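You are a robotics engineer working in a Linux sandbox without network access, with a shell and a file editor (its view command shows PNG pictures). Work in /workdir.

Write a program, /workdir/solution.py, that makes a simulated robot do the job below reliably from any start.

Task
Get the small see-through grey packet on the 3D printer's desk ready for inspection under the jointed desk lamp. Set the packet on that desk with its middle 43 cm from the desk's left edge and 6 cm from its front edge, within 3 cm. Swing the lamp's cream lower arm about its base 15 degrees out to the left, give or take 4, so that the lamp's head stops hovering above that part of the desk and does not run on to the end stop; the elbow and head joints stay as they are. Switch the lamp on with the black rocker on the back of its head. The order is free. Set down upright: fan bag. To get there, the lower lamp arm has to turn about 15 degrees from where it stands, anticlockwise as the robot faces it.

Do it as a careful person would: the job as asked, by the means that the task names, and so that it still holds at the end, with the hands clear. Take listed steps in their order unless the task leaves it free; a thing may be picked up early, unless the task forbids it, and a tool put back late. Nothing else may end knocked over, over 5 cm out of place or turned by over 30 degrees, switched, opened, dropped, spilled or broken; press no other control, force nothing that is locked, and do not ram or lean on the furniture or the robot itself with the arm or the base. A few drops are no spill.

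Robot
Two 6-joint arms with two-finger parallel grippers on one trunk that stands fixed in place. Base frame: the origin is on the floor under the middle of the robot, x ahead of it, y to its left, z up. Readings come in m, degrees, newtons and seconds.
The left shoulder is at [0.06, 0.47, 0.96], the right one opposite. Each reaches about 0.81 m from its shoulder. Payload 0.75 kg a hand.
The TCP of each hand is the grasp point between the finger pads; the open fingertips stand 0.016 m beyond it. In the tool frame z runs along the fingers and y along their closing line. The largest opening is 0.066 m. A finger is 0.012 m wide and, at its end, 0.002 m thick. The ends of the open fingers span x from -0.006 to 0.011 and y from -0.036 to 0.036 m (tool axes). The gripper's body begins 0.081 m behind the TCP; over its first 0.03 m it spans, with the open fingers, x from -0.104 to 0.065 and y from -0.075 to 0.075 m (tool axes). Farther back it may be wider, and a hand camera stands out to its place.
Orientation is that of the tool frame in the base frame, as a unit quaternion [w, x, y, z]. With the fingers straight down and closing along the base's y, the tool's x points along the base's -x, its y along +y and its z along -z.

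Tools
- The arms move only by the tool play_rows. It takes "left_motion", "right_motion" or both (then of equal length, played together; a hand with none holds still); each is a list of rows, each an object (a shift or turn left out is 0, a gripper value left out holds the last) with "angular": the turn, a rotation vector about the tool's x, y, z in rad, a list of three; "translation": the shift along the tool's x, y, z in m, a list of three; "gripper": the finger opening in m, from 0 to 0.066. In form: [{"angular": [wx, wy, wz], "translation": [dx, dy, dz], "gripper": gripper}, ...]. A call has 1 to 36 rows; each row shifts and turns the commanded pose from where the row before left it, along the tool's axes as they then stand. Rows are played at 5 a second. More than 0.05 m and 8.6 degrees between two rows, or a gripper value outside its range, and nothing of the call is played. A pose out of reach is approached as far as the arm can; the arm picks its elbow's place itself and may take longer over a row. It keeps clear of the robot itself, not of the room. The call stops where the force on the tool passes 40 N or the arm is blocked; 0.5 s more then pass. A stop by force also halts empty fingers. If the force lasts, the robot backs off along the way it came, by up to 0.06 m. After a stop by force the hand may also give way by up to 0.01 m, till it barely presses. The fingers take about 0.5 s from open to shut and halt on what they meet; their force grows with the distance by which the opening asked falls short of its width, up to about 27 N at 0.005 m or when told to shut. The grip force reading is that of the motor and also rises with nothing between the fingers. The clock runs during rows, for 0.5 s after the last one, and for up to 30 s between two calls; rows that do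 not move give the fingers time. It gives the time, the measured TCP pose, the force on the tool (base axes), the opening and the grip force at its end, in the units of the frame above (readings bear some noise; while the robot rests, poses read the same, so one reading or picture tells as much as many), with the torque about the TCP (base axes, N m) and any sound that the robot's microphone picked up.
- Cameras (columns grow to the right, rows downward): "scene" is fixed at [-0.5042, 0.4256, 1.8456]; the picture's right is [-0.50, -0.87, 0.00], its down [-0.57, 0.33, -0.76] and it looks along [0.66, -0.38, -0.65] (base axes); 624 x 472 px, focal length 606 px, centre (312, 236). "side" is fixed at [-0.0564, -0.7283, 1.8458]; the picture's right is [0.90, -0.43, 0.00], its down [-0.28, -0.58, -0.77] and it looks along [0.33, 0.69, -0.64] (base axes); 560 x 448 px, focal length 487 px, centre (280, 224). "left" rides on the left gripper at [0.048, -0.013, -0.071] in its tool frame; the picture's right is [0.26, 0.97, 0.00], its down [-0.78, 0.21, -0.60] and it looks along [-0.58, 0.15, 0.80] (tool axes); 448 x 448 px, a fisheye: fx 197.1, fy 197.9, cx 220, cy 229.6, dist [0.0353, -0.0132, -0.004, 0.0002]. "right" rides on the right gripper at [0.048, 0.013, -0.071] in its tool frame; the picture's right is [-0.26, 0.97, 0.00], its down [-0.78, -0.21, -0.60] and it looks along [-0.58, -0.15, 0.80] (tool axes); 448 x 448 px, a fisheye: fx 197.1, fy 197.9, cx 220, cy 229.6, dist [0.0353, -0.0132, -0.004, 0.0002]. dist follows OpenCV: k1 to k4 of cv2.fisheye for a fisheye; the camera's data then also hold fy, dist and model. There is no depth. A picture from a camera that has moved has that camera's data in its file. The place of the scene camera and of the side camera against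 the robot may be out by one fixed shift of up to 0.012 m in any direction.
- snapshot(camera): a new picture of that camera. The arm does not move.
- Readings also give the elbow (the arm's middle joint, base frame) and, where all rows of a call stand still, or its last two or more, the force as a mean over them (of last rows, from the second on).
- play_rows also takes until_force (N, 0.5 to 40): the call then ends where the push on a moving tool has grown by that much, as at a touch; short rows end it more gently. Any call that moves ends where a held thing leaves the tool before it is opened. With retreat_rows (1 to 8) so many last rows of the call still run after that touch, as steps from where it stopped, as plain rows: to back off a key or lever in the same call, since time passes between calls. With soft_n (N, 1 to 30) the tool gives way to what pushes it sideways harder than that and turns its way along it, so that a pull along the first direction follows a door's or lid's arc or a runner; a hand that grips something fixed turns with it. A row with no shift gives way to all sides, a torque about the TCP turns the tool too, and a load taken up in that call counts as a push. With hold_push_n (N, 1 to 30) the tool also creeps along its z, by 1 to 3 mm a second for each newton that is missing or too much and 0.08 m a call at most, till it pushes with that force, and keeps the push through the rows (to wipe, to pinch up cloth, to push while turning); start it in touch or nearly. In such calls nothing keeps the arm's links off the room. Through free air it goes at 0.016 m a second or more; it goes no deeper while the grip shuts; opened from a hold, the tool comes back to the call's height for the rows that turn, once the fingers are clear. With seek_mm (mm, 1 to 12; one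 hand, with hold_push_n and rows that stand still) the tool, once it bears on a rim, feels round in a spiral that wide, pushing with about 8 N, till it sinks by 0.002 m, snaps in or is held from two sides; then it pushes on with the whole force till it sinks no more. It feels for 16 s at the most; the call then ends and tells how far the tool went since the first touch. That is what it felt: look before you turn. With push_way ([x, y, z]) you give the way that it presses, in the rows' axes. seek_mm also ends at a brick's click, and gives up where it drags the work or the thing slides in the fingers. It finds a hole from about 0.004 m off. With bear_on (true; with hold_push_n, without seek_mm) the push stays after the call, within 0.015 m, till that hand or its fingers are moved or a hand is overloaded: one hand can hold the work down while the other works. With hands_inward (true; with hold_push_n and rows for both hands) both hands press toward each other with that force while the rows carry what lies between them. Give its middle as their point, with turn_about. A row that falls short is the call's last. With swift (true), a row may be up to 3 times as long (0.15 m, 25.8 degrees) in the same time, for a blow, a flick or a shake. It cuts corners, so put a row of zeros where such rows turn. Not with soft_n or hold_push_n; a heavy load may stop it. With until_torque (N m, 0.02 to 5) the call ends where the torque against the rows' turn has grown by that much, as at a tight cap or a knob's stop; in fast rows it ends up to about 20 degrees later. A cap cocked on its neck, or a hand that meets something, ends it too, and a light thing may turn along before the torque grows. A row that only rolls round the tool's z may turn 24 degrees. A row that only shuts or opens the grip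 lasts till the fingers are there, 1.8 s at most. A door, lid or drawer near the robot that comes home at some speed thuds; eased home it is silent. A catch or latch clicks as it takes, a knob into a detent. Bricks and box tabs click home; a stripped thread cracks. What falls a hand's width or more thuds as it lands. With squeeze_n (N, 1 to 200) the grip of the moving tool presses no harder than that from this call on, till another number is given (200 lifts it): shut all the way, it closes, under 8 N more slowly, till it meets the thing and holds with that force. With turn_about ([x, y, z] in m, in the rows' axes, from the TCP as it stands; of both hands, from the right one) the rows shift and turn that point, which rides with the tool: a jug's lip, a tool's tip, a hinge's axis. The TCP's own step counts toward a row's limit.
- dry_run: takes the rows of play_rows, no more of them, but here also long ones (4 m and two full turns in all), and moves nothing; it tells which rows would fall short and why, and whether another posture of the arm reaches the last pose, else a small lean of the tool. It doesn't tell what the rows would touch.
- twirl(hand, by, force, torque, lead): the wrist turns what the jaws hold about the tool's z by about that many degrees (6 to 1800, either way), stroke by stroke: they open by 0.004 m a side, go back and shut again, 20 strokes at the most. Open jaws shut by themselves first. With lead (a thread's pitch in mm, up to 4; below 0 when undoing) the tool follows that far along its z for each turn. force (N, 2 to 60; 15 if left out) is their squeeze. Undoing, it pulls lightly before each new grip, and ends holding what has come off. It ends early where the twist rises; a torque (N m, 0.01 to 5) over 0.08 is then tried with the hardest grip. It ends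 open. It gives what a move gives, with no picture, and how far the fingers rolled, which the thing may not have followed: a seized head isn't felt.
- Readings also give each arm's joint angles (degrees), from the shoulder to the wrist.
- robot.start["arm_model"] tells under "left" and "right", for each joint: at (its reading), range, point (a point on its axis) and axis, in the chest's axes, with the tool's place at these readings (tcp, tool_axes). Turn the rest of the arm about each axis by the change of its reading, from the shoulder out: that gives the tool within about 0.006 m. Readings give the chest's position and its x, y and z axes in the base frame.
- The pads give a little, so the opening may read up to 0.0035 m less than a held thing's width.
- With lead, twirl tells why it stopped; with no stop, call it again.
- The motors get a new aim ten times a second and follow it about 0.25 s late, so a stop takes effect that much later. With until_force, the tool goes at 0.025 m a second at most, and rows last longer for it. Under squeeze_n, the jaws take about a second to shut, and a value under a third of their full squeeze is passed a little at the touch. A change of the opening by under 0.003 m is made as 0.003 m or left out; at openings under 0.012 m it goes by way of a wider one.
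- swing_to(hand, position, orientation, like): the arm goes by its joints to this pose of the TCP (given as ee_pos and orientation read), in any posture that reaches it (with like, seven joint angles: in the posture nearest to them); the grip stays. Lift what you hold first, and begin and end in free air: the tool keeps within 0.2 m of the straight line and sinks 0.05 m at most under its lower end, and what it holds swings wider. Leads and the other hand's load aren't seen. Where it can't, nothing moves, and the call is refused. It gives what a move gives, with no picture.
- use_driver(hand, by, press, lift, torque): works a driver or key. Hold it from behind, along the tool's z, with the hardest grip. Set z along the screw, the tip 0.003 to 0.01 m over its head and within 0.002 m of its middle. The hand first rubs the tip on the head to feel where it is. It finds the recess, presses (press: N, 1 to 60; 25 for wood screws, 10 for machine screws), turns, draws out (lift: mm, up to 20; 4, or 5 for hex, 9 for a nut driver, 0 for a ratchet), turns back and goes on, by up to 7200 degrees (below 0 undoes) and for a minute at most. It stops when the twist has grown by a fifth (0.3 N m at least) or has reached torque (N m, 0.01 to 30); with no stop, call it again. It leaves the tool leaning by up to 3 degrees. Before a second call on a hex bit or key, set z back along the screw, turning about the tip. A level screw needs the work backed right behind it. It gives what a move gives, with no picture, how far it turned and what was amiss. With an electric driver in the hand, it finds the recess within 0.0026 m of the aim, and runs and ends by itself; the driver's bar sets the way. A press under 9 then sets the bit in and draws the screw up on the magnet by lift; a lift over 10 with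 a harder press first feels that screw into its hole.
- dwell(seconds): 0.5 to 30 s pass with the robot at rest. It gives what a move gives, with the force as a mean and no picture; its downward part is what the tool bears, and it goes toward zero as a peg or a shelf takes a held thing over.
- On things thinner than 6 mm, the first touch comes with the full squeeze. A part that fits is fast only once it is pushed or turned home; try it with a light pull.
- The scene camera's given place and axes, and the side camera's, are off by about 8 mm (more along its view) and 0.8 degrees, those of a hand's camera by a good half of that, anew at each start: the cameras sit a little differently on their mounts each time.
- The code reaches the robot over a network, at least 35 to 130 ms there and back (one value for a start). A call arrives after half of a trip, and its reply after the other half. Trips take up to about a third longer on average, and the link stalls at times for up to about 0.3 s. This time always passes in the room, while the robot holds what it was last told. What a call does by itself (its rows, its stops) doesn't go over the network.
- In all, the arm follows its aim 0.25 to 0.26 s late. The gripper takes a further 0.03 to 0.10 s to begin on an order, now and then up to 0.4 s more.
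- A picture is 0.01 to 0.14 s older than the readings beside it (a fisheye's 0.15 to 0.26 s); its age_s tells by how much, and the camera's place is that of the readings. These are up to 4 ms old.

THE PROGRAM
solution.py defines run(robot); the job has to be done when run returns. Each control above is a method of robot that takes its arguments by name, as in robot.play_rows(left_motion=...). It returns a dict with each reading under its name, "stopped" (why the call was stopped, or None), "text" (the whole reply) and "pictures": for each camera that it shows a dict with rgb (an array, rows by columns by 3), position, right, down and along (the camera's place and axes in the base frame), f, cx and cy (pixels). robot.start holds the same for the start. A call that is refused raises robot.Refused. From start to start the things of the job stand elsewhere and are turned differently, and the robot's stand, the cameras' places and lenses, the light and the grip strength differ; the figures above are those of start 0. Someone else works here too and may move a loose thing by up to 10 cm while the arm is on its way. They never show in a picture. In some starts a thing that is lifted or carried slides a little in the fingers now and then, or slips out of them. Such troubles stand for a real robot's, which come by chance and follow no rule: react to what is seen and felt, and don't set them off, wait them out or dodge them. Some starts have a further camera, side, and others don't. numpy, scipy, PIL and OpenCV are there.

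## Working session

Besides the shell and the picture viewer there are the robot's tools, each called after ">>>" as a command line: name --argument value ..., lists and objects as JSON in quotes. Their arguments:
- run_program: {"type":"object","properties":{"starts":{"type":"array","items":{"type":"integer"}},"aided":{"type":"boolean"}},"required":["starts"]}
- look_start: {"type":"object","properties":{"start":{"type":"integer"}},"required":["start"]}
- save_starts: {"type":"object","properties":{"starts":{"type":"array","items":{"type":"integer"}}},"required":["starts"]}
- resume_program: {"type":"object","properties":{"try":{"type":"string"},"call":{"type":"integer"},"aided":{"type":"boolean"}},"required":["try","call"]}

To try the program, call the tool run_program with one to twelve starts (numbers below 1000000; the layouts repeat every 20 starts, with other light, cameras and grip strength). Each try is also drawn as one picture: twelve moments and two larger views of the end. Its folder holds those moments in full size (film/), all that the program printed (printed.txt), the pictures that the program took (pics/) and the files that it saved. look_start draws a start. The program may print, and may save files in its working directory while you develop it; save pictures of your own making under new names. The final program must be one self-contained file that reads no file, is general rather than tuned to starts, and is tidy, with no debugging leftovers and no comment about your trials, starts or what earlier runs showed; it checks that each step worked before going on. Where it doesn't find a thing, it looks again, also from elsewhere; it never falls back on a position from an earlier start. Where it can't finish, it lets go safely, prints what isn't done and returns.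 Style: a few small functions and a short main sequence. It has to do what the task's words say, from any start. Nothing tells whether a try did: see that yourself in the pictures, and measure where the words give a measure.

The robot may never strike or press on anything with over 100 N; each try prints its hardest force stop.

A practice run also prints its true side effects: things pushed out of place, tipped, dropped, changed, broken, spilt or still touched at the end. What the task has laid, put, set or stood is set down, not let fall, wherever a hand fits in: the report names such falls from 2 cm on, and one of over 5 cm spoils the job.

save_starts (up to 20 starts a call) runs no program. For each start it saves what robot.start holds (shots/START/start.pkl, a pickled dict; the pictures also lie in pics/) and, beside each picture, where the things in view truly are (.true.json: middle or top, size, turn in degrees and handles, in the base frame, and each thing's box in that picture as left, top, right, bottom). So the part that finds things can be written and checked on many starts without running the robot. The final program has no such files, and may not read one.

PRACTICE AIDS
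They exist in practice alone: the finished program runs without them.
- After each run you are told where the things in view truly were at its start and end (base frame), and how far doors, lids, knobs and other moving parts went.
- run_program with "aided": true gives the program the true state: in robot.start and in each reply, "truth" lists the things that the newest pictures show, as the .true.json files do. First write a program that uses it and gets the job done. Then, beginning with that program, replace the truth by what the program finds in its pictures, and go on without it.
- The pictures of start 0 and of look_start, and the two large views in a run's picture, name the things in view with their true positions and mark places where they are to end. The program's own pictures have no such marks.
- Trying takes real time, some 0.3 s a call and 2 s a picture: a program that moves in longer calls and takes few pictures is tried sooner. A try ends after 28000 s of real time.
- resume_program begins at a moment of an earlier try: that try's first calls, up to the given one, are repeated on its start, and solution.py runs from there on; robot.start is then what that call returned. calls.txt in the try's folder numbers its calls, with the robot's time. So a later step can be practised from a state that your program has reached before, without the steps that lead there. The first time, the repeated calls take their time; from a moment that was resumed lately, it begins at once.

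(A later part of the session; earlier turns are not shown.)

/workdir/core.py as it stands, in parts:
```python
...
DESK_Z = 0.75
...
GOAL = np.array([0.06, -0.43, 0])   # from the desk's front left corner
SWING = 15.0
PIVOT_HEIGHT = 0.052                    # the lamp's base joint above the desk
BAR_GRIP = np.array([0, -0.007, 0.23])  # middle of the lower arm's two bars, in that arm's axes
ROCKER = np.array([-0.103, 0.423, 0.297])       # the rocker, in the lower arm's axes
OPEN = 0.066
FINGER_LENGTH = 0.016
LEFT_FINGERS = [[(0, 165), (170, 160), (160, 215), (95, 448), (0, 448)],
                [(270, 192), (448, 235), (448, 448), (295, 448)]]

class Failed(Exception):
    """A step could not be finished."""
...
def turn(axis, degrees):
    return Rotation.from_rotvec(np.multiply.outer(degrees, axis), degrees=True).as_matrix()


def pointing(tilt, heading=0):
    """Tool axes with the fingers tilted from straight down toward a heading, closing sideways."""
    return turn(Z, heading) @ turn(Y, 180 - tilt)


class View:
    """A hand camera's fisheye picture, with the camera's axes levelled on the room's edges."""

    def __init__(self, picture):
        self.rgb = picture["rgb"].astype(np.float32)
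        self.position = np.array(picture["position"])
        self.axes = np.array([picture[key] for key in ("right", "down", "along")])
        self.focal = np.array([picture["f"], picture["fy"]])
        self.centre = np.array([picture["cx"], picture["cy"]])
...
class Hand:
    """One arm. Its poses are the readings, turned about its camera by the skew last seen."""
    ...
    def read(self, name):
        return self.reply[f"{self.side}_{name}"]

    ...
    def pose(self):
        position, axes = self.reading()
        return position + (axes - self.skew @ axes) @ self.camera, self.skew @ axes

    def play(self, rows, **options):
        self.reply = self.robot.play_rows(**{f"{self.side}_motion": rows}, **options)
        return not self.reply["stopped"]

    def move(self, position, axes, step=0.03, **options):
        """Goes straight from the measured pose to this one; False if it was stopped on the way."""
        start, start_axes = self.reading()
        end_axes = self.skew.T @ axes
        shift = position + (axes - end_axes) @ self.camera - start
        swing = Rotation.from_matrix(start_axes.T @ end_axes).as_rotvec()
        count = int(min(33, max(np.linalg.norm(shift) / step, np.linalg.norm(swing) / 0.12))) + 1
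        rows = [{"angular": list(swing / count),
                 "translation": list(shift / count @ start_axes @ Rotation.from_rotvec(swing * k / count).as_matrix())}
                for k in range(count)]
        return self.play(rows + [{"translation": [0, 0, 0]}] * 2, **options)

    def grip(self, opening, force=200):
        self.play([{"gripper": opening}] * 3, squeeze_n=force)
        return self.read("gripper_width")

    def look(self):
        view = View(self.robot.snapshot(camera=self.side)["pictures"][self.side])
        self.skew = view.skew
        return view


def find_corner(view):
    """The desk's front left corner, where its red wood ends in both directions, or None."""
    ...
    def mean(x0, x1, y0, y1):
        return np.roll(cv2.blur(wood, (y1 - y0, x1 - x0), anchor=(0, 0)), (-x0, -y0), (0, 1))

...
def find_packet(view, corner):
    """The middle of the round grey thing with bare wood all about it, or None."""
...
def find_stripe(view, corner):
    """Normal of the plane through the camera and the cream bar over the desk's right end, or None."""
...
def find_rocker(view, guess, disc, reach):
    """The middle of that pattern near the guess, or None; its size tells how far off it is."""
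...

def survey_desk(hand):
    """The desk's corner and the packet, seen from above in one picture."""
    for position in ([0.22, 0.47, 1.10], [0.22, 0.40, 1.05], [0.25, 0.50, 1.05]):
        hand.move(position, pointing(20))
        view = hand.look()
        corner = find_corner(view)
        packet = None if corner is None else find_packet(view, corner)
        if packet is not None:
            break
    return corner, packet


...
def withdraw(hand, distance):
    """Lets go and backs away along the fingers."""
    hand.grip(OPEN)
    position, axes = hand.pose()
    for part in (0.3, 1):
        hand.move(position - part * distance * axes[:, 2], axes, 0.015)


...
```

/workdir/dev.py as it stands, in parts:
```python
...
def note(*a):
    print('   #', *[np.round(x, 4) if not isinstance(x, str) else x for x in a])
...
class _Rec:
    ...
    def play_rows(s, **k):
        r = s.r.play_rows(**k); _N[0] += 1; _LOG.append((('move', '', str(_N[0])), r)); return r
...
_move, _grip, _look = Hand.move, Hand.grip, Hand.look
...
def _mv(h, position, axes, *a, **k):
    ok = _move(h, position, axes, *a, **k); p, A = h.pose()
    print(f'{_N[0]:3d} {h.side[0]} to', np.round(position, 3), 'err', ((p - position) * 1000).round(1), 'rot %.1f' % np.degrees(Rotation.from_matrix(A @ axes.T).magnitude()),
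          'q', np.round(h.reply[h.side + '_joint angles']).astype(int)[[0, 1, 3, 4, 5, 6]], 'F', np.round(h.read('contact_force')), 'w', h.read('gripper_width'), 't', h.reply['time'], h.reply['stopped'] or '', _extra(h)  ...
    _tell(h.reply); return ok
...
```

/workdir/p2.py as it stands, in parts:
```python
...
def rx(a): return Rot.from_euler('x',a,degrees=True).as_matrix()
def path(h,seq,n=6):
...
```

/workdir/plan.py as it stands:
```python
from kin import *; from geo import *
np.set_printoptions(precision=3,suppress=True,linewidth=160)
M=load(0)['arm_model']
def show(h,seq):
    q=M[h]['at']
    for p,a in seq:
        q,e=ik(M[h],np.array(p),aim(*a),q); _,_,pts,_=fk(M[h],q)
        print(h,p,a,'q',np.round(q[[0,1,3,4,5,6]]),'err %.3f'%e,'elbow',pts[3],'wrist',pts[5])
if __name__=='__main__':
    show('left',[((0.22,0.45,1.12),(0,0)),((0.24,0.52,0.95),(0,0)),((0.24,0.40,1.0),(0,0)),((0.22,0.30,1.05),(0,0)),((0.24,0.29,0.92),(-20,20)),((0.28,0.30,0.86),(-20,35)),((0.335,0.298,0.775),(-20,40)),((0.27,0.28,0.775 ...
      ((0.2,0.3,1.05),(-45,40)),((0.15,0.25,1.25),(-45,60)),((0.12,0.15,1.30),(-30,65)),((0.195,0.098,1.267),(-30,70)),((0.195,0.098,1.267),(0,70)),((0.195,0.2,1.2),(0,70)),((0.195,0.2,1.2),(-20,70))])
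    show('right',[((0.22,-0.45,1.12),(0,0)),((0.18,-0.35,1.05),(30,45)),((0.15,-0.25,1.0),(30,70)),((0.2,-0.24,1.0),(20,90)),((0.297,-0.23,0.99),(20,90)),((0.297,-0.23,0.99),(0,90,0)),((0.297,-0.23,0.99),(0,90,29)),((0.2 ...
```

View /workdir/view/a.png

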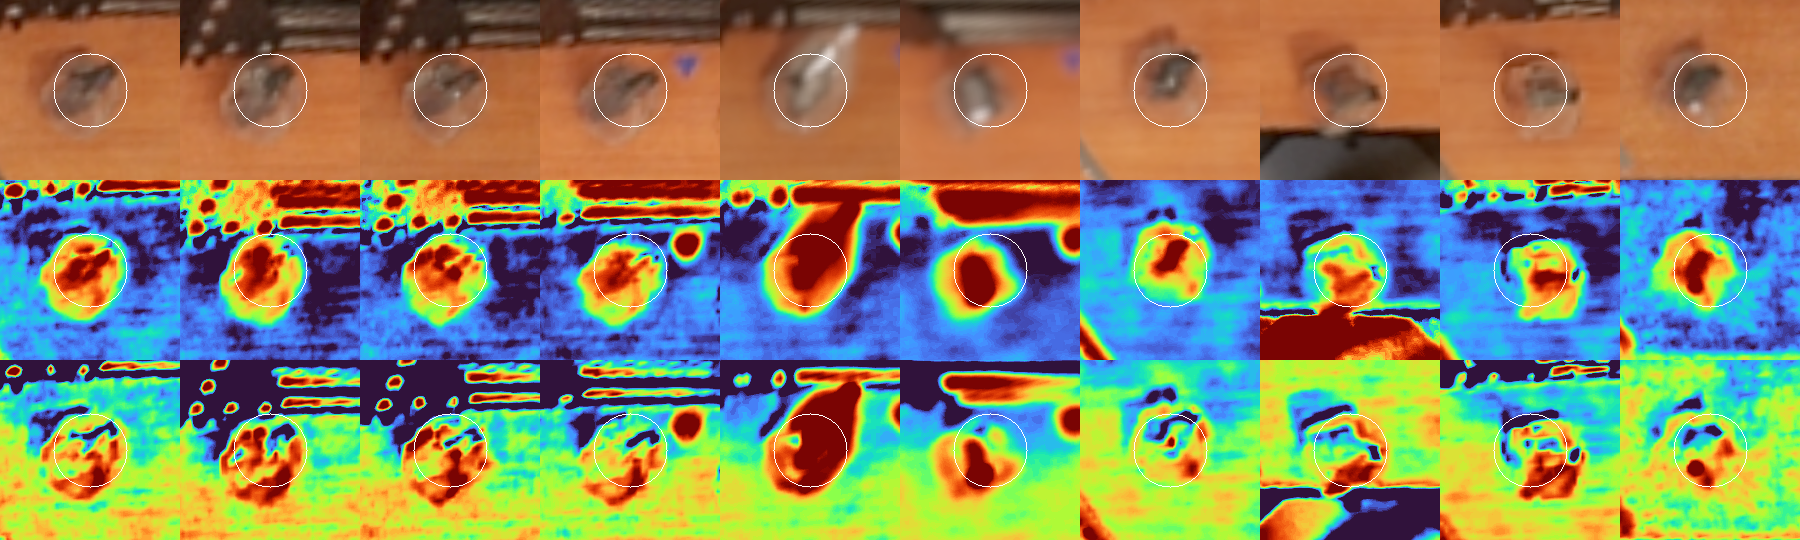

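```bash
cd /workdir && python3 - <<'E'
s=open('core.py').read()
s=s.replace('''    def play(self, rows, **options):
        self.reply = self.robot.play_rows(**{f"{self.side}_motion": rows}, **options)
        return not self.reply["stopped"]
''','''    def play(self, rows, **options):
        try:
            self.reply = self.robot.play_rows(**{f"{self.side}_motion": rows}, **options)
        except self.robot.Refused as refusal:
            raise Failed(f"a move was refused: {refusal}")
        if self.reply["stopped"] and "until_force" not in options:
            raise Failed(self.reply["stopped"])
''')
s=s.replace('''Goes straight from the measured pose to this one; False if it was stopped on the way.''','''Goes straight from the measured pose to this one, so each move makes up for the lag of the last.''')
s=s.replace("        return self.play(rows + [","        self.play(rows + [")
a=s.index("def survey_desk")
s=s[:a]+'''def withdraw(hand, distance=0.1):
    """Lets go and backs away along the fingers."""
    hand.grip(OPEN)
    position, axes = hand.pose()
    for part in (0.3, 1):
        hand.move(position - part * distance * axes[:, 2], axes, 0.015)


def survey_desk(hand):
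    """The desk's corner and the packet's foot from one picture; either is None if it shows nowhere."""
    for position in (OVERVIEW, OVERVIEW + [0, -0.07, -0.05], OVERVIEW + [0.03, 0.03, -0.08]):
        hand.move(position, pointing(20))
        view = hand.look()
        corner = find_corner(view)
        packet = None if corner is None else find_packet(view, corner)
        if packet is not None:
            break
    return corner, packet


def hover(hand, corner, y):
    hand.move(np.array([corner[0] + 0.01, y, DESK_Z + 0.19]), pointing(20, 12))


def pick_packet(hand, corner, packet):
    """Closes in on the packet, looking anew at each stage, and grips it."""
    tilt = np.clip(450 * (packet[0] - corner[0]), 15, 42)    # keeps the wrist off the printer's frame
    axes = pointing(tilt, 12)
    hover(hand, corner, packet[1])
    find_packet(hand.look(), corner)
    for distance in (0.10, 0.06, 0.04):
        hand.move(packet + GRASP_HEIGHT * Z - distance * axes[:, 2], axes, 0.02)
        seen = find_packet(hand.look(), corner)
        if seen is None or np.linalg.norm(seen - packet) > 0.025:
            raise Failed("the packet is no longer where it was")
        packet = seen
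    for distance in (0.02, 0):
        hand.move(packet + GRASP_HEIGHT * Z - distance * axes[:, 2], axes, 0.01)
    hand.look()
    if hand.grip(0, 12) < 0.03:
        raise Failed("the fingers did not get hold of the packet")


def carry_packet(hand, goal):
    """Carries the packet just clear of the desk and lowers it at the goal."""
    start, axes = hand.pose()
    end, lift = np.append(goal[:2], start[2]), 0.012 * Z
    for point in (start + lift, start + lift, (start + end) / 2 + lift, end + lift, end + lift / 3, end):
        hand.move(point, axes, 0.008)
        if hand.read("gripper_width") < 0.028:
            raise Failed("the packet is slipping")


def place_packet(hand):
    placed = False
    for tries_left in range(6, -1, -1):
        corner, packet = survey_desk(hand)
        if packet is None:
            raise Failed("it was not found")
        note("off goal", (packet - corner - GOAL) * 1000)
        if placed and np.linalg.norm(packet - corner - GOAL) < 0.02:
            return corner
        if not tries_left:
            raise Failed("it is not at its place")
        try:
            pick_packet(hand, corner, packet)
            carry_packet(hand, corner + GOAL)
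            placed = True
        except Failed as trouble:
            print(f"Looking again: {trouble}")
        withdraw(hand)
        hover(hand, corner, hand.pose()[0][1])


def survey_lamp(hand, corner):
    """The lamp's base joint and its lower arm's lean to the right, from two views of the bar."""
    normals, offsets = [], []
    for place, heading in (([-0.07, -0.97, 0.37], 25), ([-0.08, -0.78, 0.37], 0)):
        hand.move(corner + place, pointing(45, heading))
        view = hand.look()
        normals.append(find_stripe(view, corner))
        offsets.append(normals[-1] @ view.position)
    foot, top = (np.linalg.solve(normals + [Z], offsets + [DESK_Z + h]) for h in (PIVOT_HEIGHT, 0.27))
    lean = np.degrees(np.arctan2(foot[1] - top[1], top[2] - foot[2]))
    note("lamp", foot, top, lean)
    return np.append(top[0], foot[1:]), lean


def turn_arm(hand, pivot, lean, degrees):
    """Grips the lamp's lower arm and leads it round its base joint, to the left."""
    axes = turn(X, lean) @ pointing(70)
    for distance in (0.11, 0.06, 0.03, 0):
        hand.move(pivot + turn(X, lean) @ BAR_GRIP - distance * axes[:, 2], axes, 0.02)
        hand.look()
    if not 0.015 < hand.grip(0, 15) < 0.04:
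        raise Failed("the fingers did not get hold of the lamp's arm")
    position, axes = hand.pose()
    for part in (0.2, 0.4, 0.6, 0.8, 1, 1):
        swing = turn(X, -part * degrees)
        hand.move(pivot + swing @ (position - pivot), swing @ axes, 0.005)


def swing_lamp(hand, corner):
    pivot, lean = survey_lamp(hand, corner)
    wanted = lean - SWING
    for _ in range(3):
        try:
            turn_arm(hand, pivot, lean, lean - wanted)
        except Failed as trouble:
            print(f"Looking again: {trouble}")
        withdraw(hand, 0.12)
        pivot, lean = survey_lamp(hand, corner)
        if abs(lean - wanted) < 2:
            return pivot, lean
    raise Failed(f"it stands {lean - wanted:.0f} degrees from its aim")


def switch_on(hand, pivot, lean):
    rocker = pivot + turn(X, lean) @ ROCKER
    disc = turn(X, lean) @ DISC
    axes = disc @ turn(Y, 7)
    note("rocker guess", rocker)
    for up, left in ((6, 0), (11, 0), (6, 6), (6, -6), (1, 0)):
        for distance, reach in ((0.11, 0.05), (0.08, 0.02), (0.06, 0.02)):
            hand.move(rocker - distance * axes[:, 2], axes)
            before = hand.look()
            rocker = find_rocker(before, rocker, disc, reach)
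        hand.grip(0)
        hand.look()
        touch = rocker + disc @ [-up, left, 0] / 1000 - FINGER_LENGTH * axes[:, 2]
        for distance in (0.03, 0.018, 0.009):
            hand.move(touch - distance * axes[:, 2], axes, 0.005)
        hand.look()
        hand.move(touch + 0.014 * axes[:, 2], axes, 0.002, until_force=7)
        hand.look()
        hand.move(rocker - 0.06 * axes[:, 2], axes, 0.01)
        hand.grip(OPEN)
        after = hand.look()
        note("light", before.rgb.mean(), after.rgb.mean())
        if after.rgb.mean() > 1.2 * before.rgb.mean():
            break
    hand.move(rocker - 0.11 * axes[:, 2], axes)
    hand.move(OVERVIEW - 0.05 * X, pointing(20))


def run(robot):
    left, right = Hand(robot, "left"), Hand(robot, "right")
    corner = place_packet(left)
    left.move(OVERVIEW - 0.05 * X, pointing(20))
    pivot, lean = swing_lamp(right, corner)
    switch_on(left, pivot, lean)
'''
s=s.replace("BAR_GRIP = np.array([0, -0.007, 0.23])","BAR_GRIP = np.array([0.008, -0.007, 0.23])")
s=s.replace("OPEN = 0.066\n","OPEN = 0.066\nGRASP_HEIGHT = 0.022\nOVERVIEW = np.array([0.22, 0.47, 1.10])\n")
s=s.replace("class View:","DISC = turn(X, -29) @ pointing(57)\n\n\nclass View:")
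open('core.py','w').write(s)
d=open('dev.py').read()
d=d.replace("    ok = _move(h, position, axes, *a, **k); p, A = h.pose()","    try: _move(h, position, axes, *a, **k)\n    finally: _pr(h, position, axes)\ndef _pr(h, position, axes):\n    p, A = h.pose(); ok = None")
open('dev.py','w').write(d)
import core,numpy as np
print(core.turn(core.X,29)@core.DISC@core.turn(core.Y,7)-core.pointing(50))
E
cat core.py dev.py > solution.py
cat > p3.py <<'E'
from p2 import *
for sh in ([0,0,0],[0.05,0.05,0],[0,0.05,0]):
    sh=np.array(sh); c=sh+[0.25,0.65,0.75]
    path('right',[(c+[-0.07,-0.97,0.37],aim(25,45),'v1'),(c+[-0.08,-0.78,0.37],aim(0,45),'v2'),(sh+(0.2,-0.255,1.04),rx(29)@aim(0,70),'pre'),(sh+(0.305,-0.24,1.0),rx(29)@aim(0,70),'at'),(sh+(0.19,-0.2,1.06),rx(14)@aim(0,70),'back'),(c+[-0.07,-0.97,0.37],aim(25,45),'v1')])
    sw=np.array([0.196,0.211,1.193])+sh;A=rx(-15)@aim(0,50); z=A[:,2]
    path('left',[((0.22,0.47,1.1),aim(0,20),'ov'),(c*[1,0,1]+[0.01,0.28+sh[1],0.19],aim(12,20),'hover'),((0.17,0.47,1.1),aim(0,20),'park'),(sw-0.11*z,A,'look')])
E
python3 p3.py
```

```text
[[-1.11022302e-16  0.00000000e+00  0.00000000e+00]
 [-2.29961475e-17 -2.22044605e-16  2.74371045e-17]
 [ 1.11022302e-16 -3.91964998e-18 -1.11022302e-16]]
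[[-175.0, 175.0], [-104.0, 70.0], [2.0, 178.0], [-175.0, 175.0], [-105.0, 126.0], [-175.0, 175.0]]
right v1 [ 0.18 -0.32  1.12] q [ 95. -52. 129. -42.  86.  66.] worst 0.000 q5 82.0 102.0 elbow [ 0.078 -0.67   1.191] wrist [ 0.052 -0.38   1.261]
right v2 [ 0.17 -0.13  1.12] q [ 95.  -3.  94. -45.  93.  94.] worst 0.000 q5 86.0 93.0 elbow [ 0.056 -0.429  1.263] wrist [ 0.029 -0.13   1.261]
right pre [ 0.2   -0.255  1.04 ] q [105. -24. 146. -73.  85. 152.] worst 0.000 q5 83.0 89.0 elbow [ 0.077 -0.534  1.259] wrist [ 0.012 -0.288  1.1  ]
right at [ 0.305 -0.24   1.   ] q [ 74. -14. 147. -95.  59. 161.] worst 0.000 q5 59.0 80.0 elbow [ 0.056 -0.483  1.266] wrist [ 0.117 -0.273  1.06 ]
right back [ 0.19 -0.2   1.06] q [103. -12. 130. -69.  88. 133.] worst 0.000 q5 64.0 88.0 elbow [ 0.061 -0.476  1.266] wrist [ 0.002 -0.217  1.126]
right v1 [ 0.18 -0.32  1.12] q [ 95. -52. 129. -42.  86.  66.] worst 0.000 q5 84.0 86.0 elbow [ 0.078 -0.67   1.191] wrist [ 0.052 -0.38   1.261]
left ov [0.22 0.47 1.1 ] q [ -0. -51. 123.   0.  88.  -0.] worst 0.000 q5 88.0 105.0 elbow [-0.134  0.47   1.196] wrist [0.152 0.47  1.288]
left hover [0.26 0.28 0.94] q [ 57. -16. 133. -22.  57.  80.] worst 0.000 q5 57.0 83.0 elbow [0.047 0.489 1.265] wrist [0.193 0.266 1.128]
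left park [0.17 0.47 1.1 ] q [ -0. -60. 125.   0.  95.  -0.] worst 0.000 q5 63.0 95.0 elbow [-0.17   0.47   1.161] wrist [0.102 0.47  1.288]
left look [0.112 0.229 1.261] q [116. -19.  85. -57. 115.  97.] worst 0.000 q5 104.0 115.0 elbow [0.079 0.509 1.263] wrist [-0.041  0.263  1.385]
right v1 [ 0.23 -0.27  1.12] q [ 73. -41. 124. -35.  67.  53.] worst 0.000 q5 67.0 101.0 elbow [ 0.017 -0.615  1.226] wrist [ 0.102 -0.33   1.261]
right v2 [ 0.22 -0.08  1.12] q [ 87.   6.  82. -45.  89.  87.] worst 0.000 q5 70.0 89.0 elbow [ 0.064 -0.38   1.252] wrist [ 0.079 -0.08   1.261]
right pre [ 0.25  -0.205  1.04 ] q [ 89. -15. 138. -81.  72. 151.] worst 0.000 q5 71.0 83.0 elbow [ 0.06  -0.488  1.265] wrist [ 0.062 -0.238  1.1  ]
right at [ 0.355 -0.19   1.   ] q [  66.   -2.  135. -100.   54.  161.] worst 0.000 q5 54.0 68.0 elbow [ 0.079 -0.426  1.262] wrist [ 0.167 -0.223  1.06 ]
right back [ 0.24 -0.15  1.06] q [ 91.  -4. 122. -74.  78. 130.] worst 0.000 q5 57.0 78.0 elbow [ 0.059 -0.433  1.264] wrist [ 0.052 -0.167  1.126]
right v1 [ 0.23 -0.27  1.12] q [ 73. -41. 124. -35.  67.  53.] worst 0.000 q5 67.0 74.0 elbow [ 0.017 -0.615  1.226] wrist [ 0.102 -0.33   1.261]
left ov [0.22 0.47 1.1 ] q [ -0. -51. 123.   0.  88.  -0.] worst 0.000 q5 88.0 105.0 elbow [-0.134  0.47   1.196] wrist [0.152 0.47  1.288]
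left hover [0.31 0.33 0.94] q [ 40. -16. 134. -20.  52.  63.] worst 0.000 q5 52.0 82.0 elbow [0.039 0.488 1.265] wrist [0.243 0.316 1.128]
left park [0.17 0.47 1.1 ] q [ -0. -60. 125.   0.  95.  -0.] worst 0.000 q5 58.0 95.0 elbow [-0.17   0.47   1.161] wrist [0.102 0.47  1.288]
left look [0.162 0.279 1.261] q [108. -31.  93. -56. 111.  90.] worst 0.000 q5 99.0 112.0 elbow [0.091 0.566 1.249] wrist [0.009 0.313 1.385]
right v1 [ 0.18 -0.27  1.12] q [ 93. -42. 125. -42.  80.  69.] worst 0.000 q5 80.0 102.0 elbow [ 0.069 -0.627  1.223] wrist [ 0.052 -0.33   1.261]
right v2 [ 0.17 -0.08  1.12] q [ 95.   6.  82. -45.  94.  92.] worst 0.000 q5 81.0 94.0 elbow [ 0.053 -0.379  1.252] wrist [ 0.029 -0.08   1.261]
right pre [ 0.2   -0.205  1.04 ] q [102. -14. 137. -75.  82. 153.] worst 0.000 q5 81.0 89.0 elbow [ 0.063 -0.483  1.266] wrist [ 0.012 -0.238  1.1  ]
right at [ 0.305 -0.19   1.   ] q [ 77.  -5. 138. -92.  61. 160.] worst 0.000 q5 61.0 78.0 elbow [ 0.068 -0.437  1.264] wrist [ 0.117 -0.223  1.06 ]
right back [ 0.19 -0.15  1.06] q [101.  -3. 120. -70.  86. 132.] worst 0.000 q5 65.0 86.0 elbow [ 0.052 -0.429  1.263] wrist [ 0.002 -0.167  1.126]
right v1 [ 0.18 -0.27  1.12] q [ 93. -42. 125. -42.  80.  69.] worst 0.000 q5 79.0 83.0 elbow [ 0.069 -0.627  1.223] wrist [ 0.052 -0.33   1.261]
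left ov [0.22 0.47 1.1 ] q [ -0. -51. 123.   0.  88.  -0.] worst 0.000 q5 88.0 105.0 elbow [-0.134  0.47   1.196] wrist [0.152 0.47  1.288]
left hover [0.26 0.33 0.94] q [ 49. -24. 140. -21.  56.  72.] worst 0.000 q5 56.0 83.0 elbow [0.017 0.52  1.259] wrist [0.193 0.316 1.128]
left park [0.17 0.47 1.1 ] q [ -0. -60. 125.   0.  95.  -0.] worst 0.000 q5 63.0 95.0 elbow [-0.17   0.47   1.161] wrist [0.102 0.47  1.288]
left look [0.112 0.279 1.261] q [123. -27.  91. -59. 121.  99.] worst 0.000 q5 103.0 121.0 elbow [0.105 0.54  1.254] wrist [-0.041  0.313  1.385]
```

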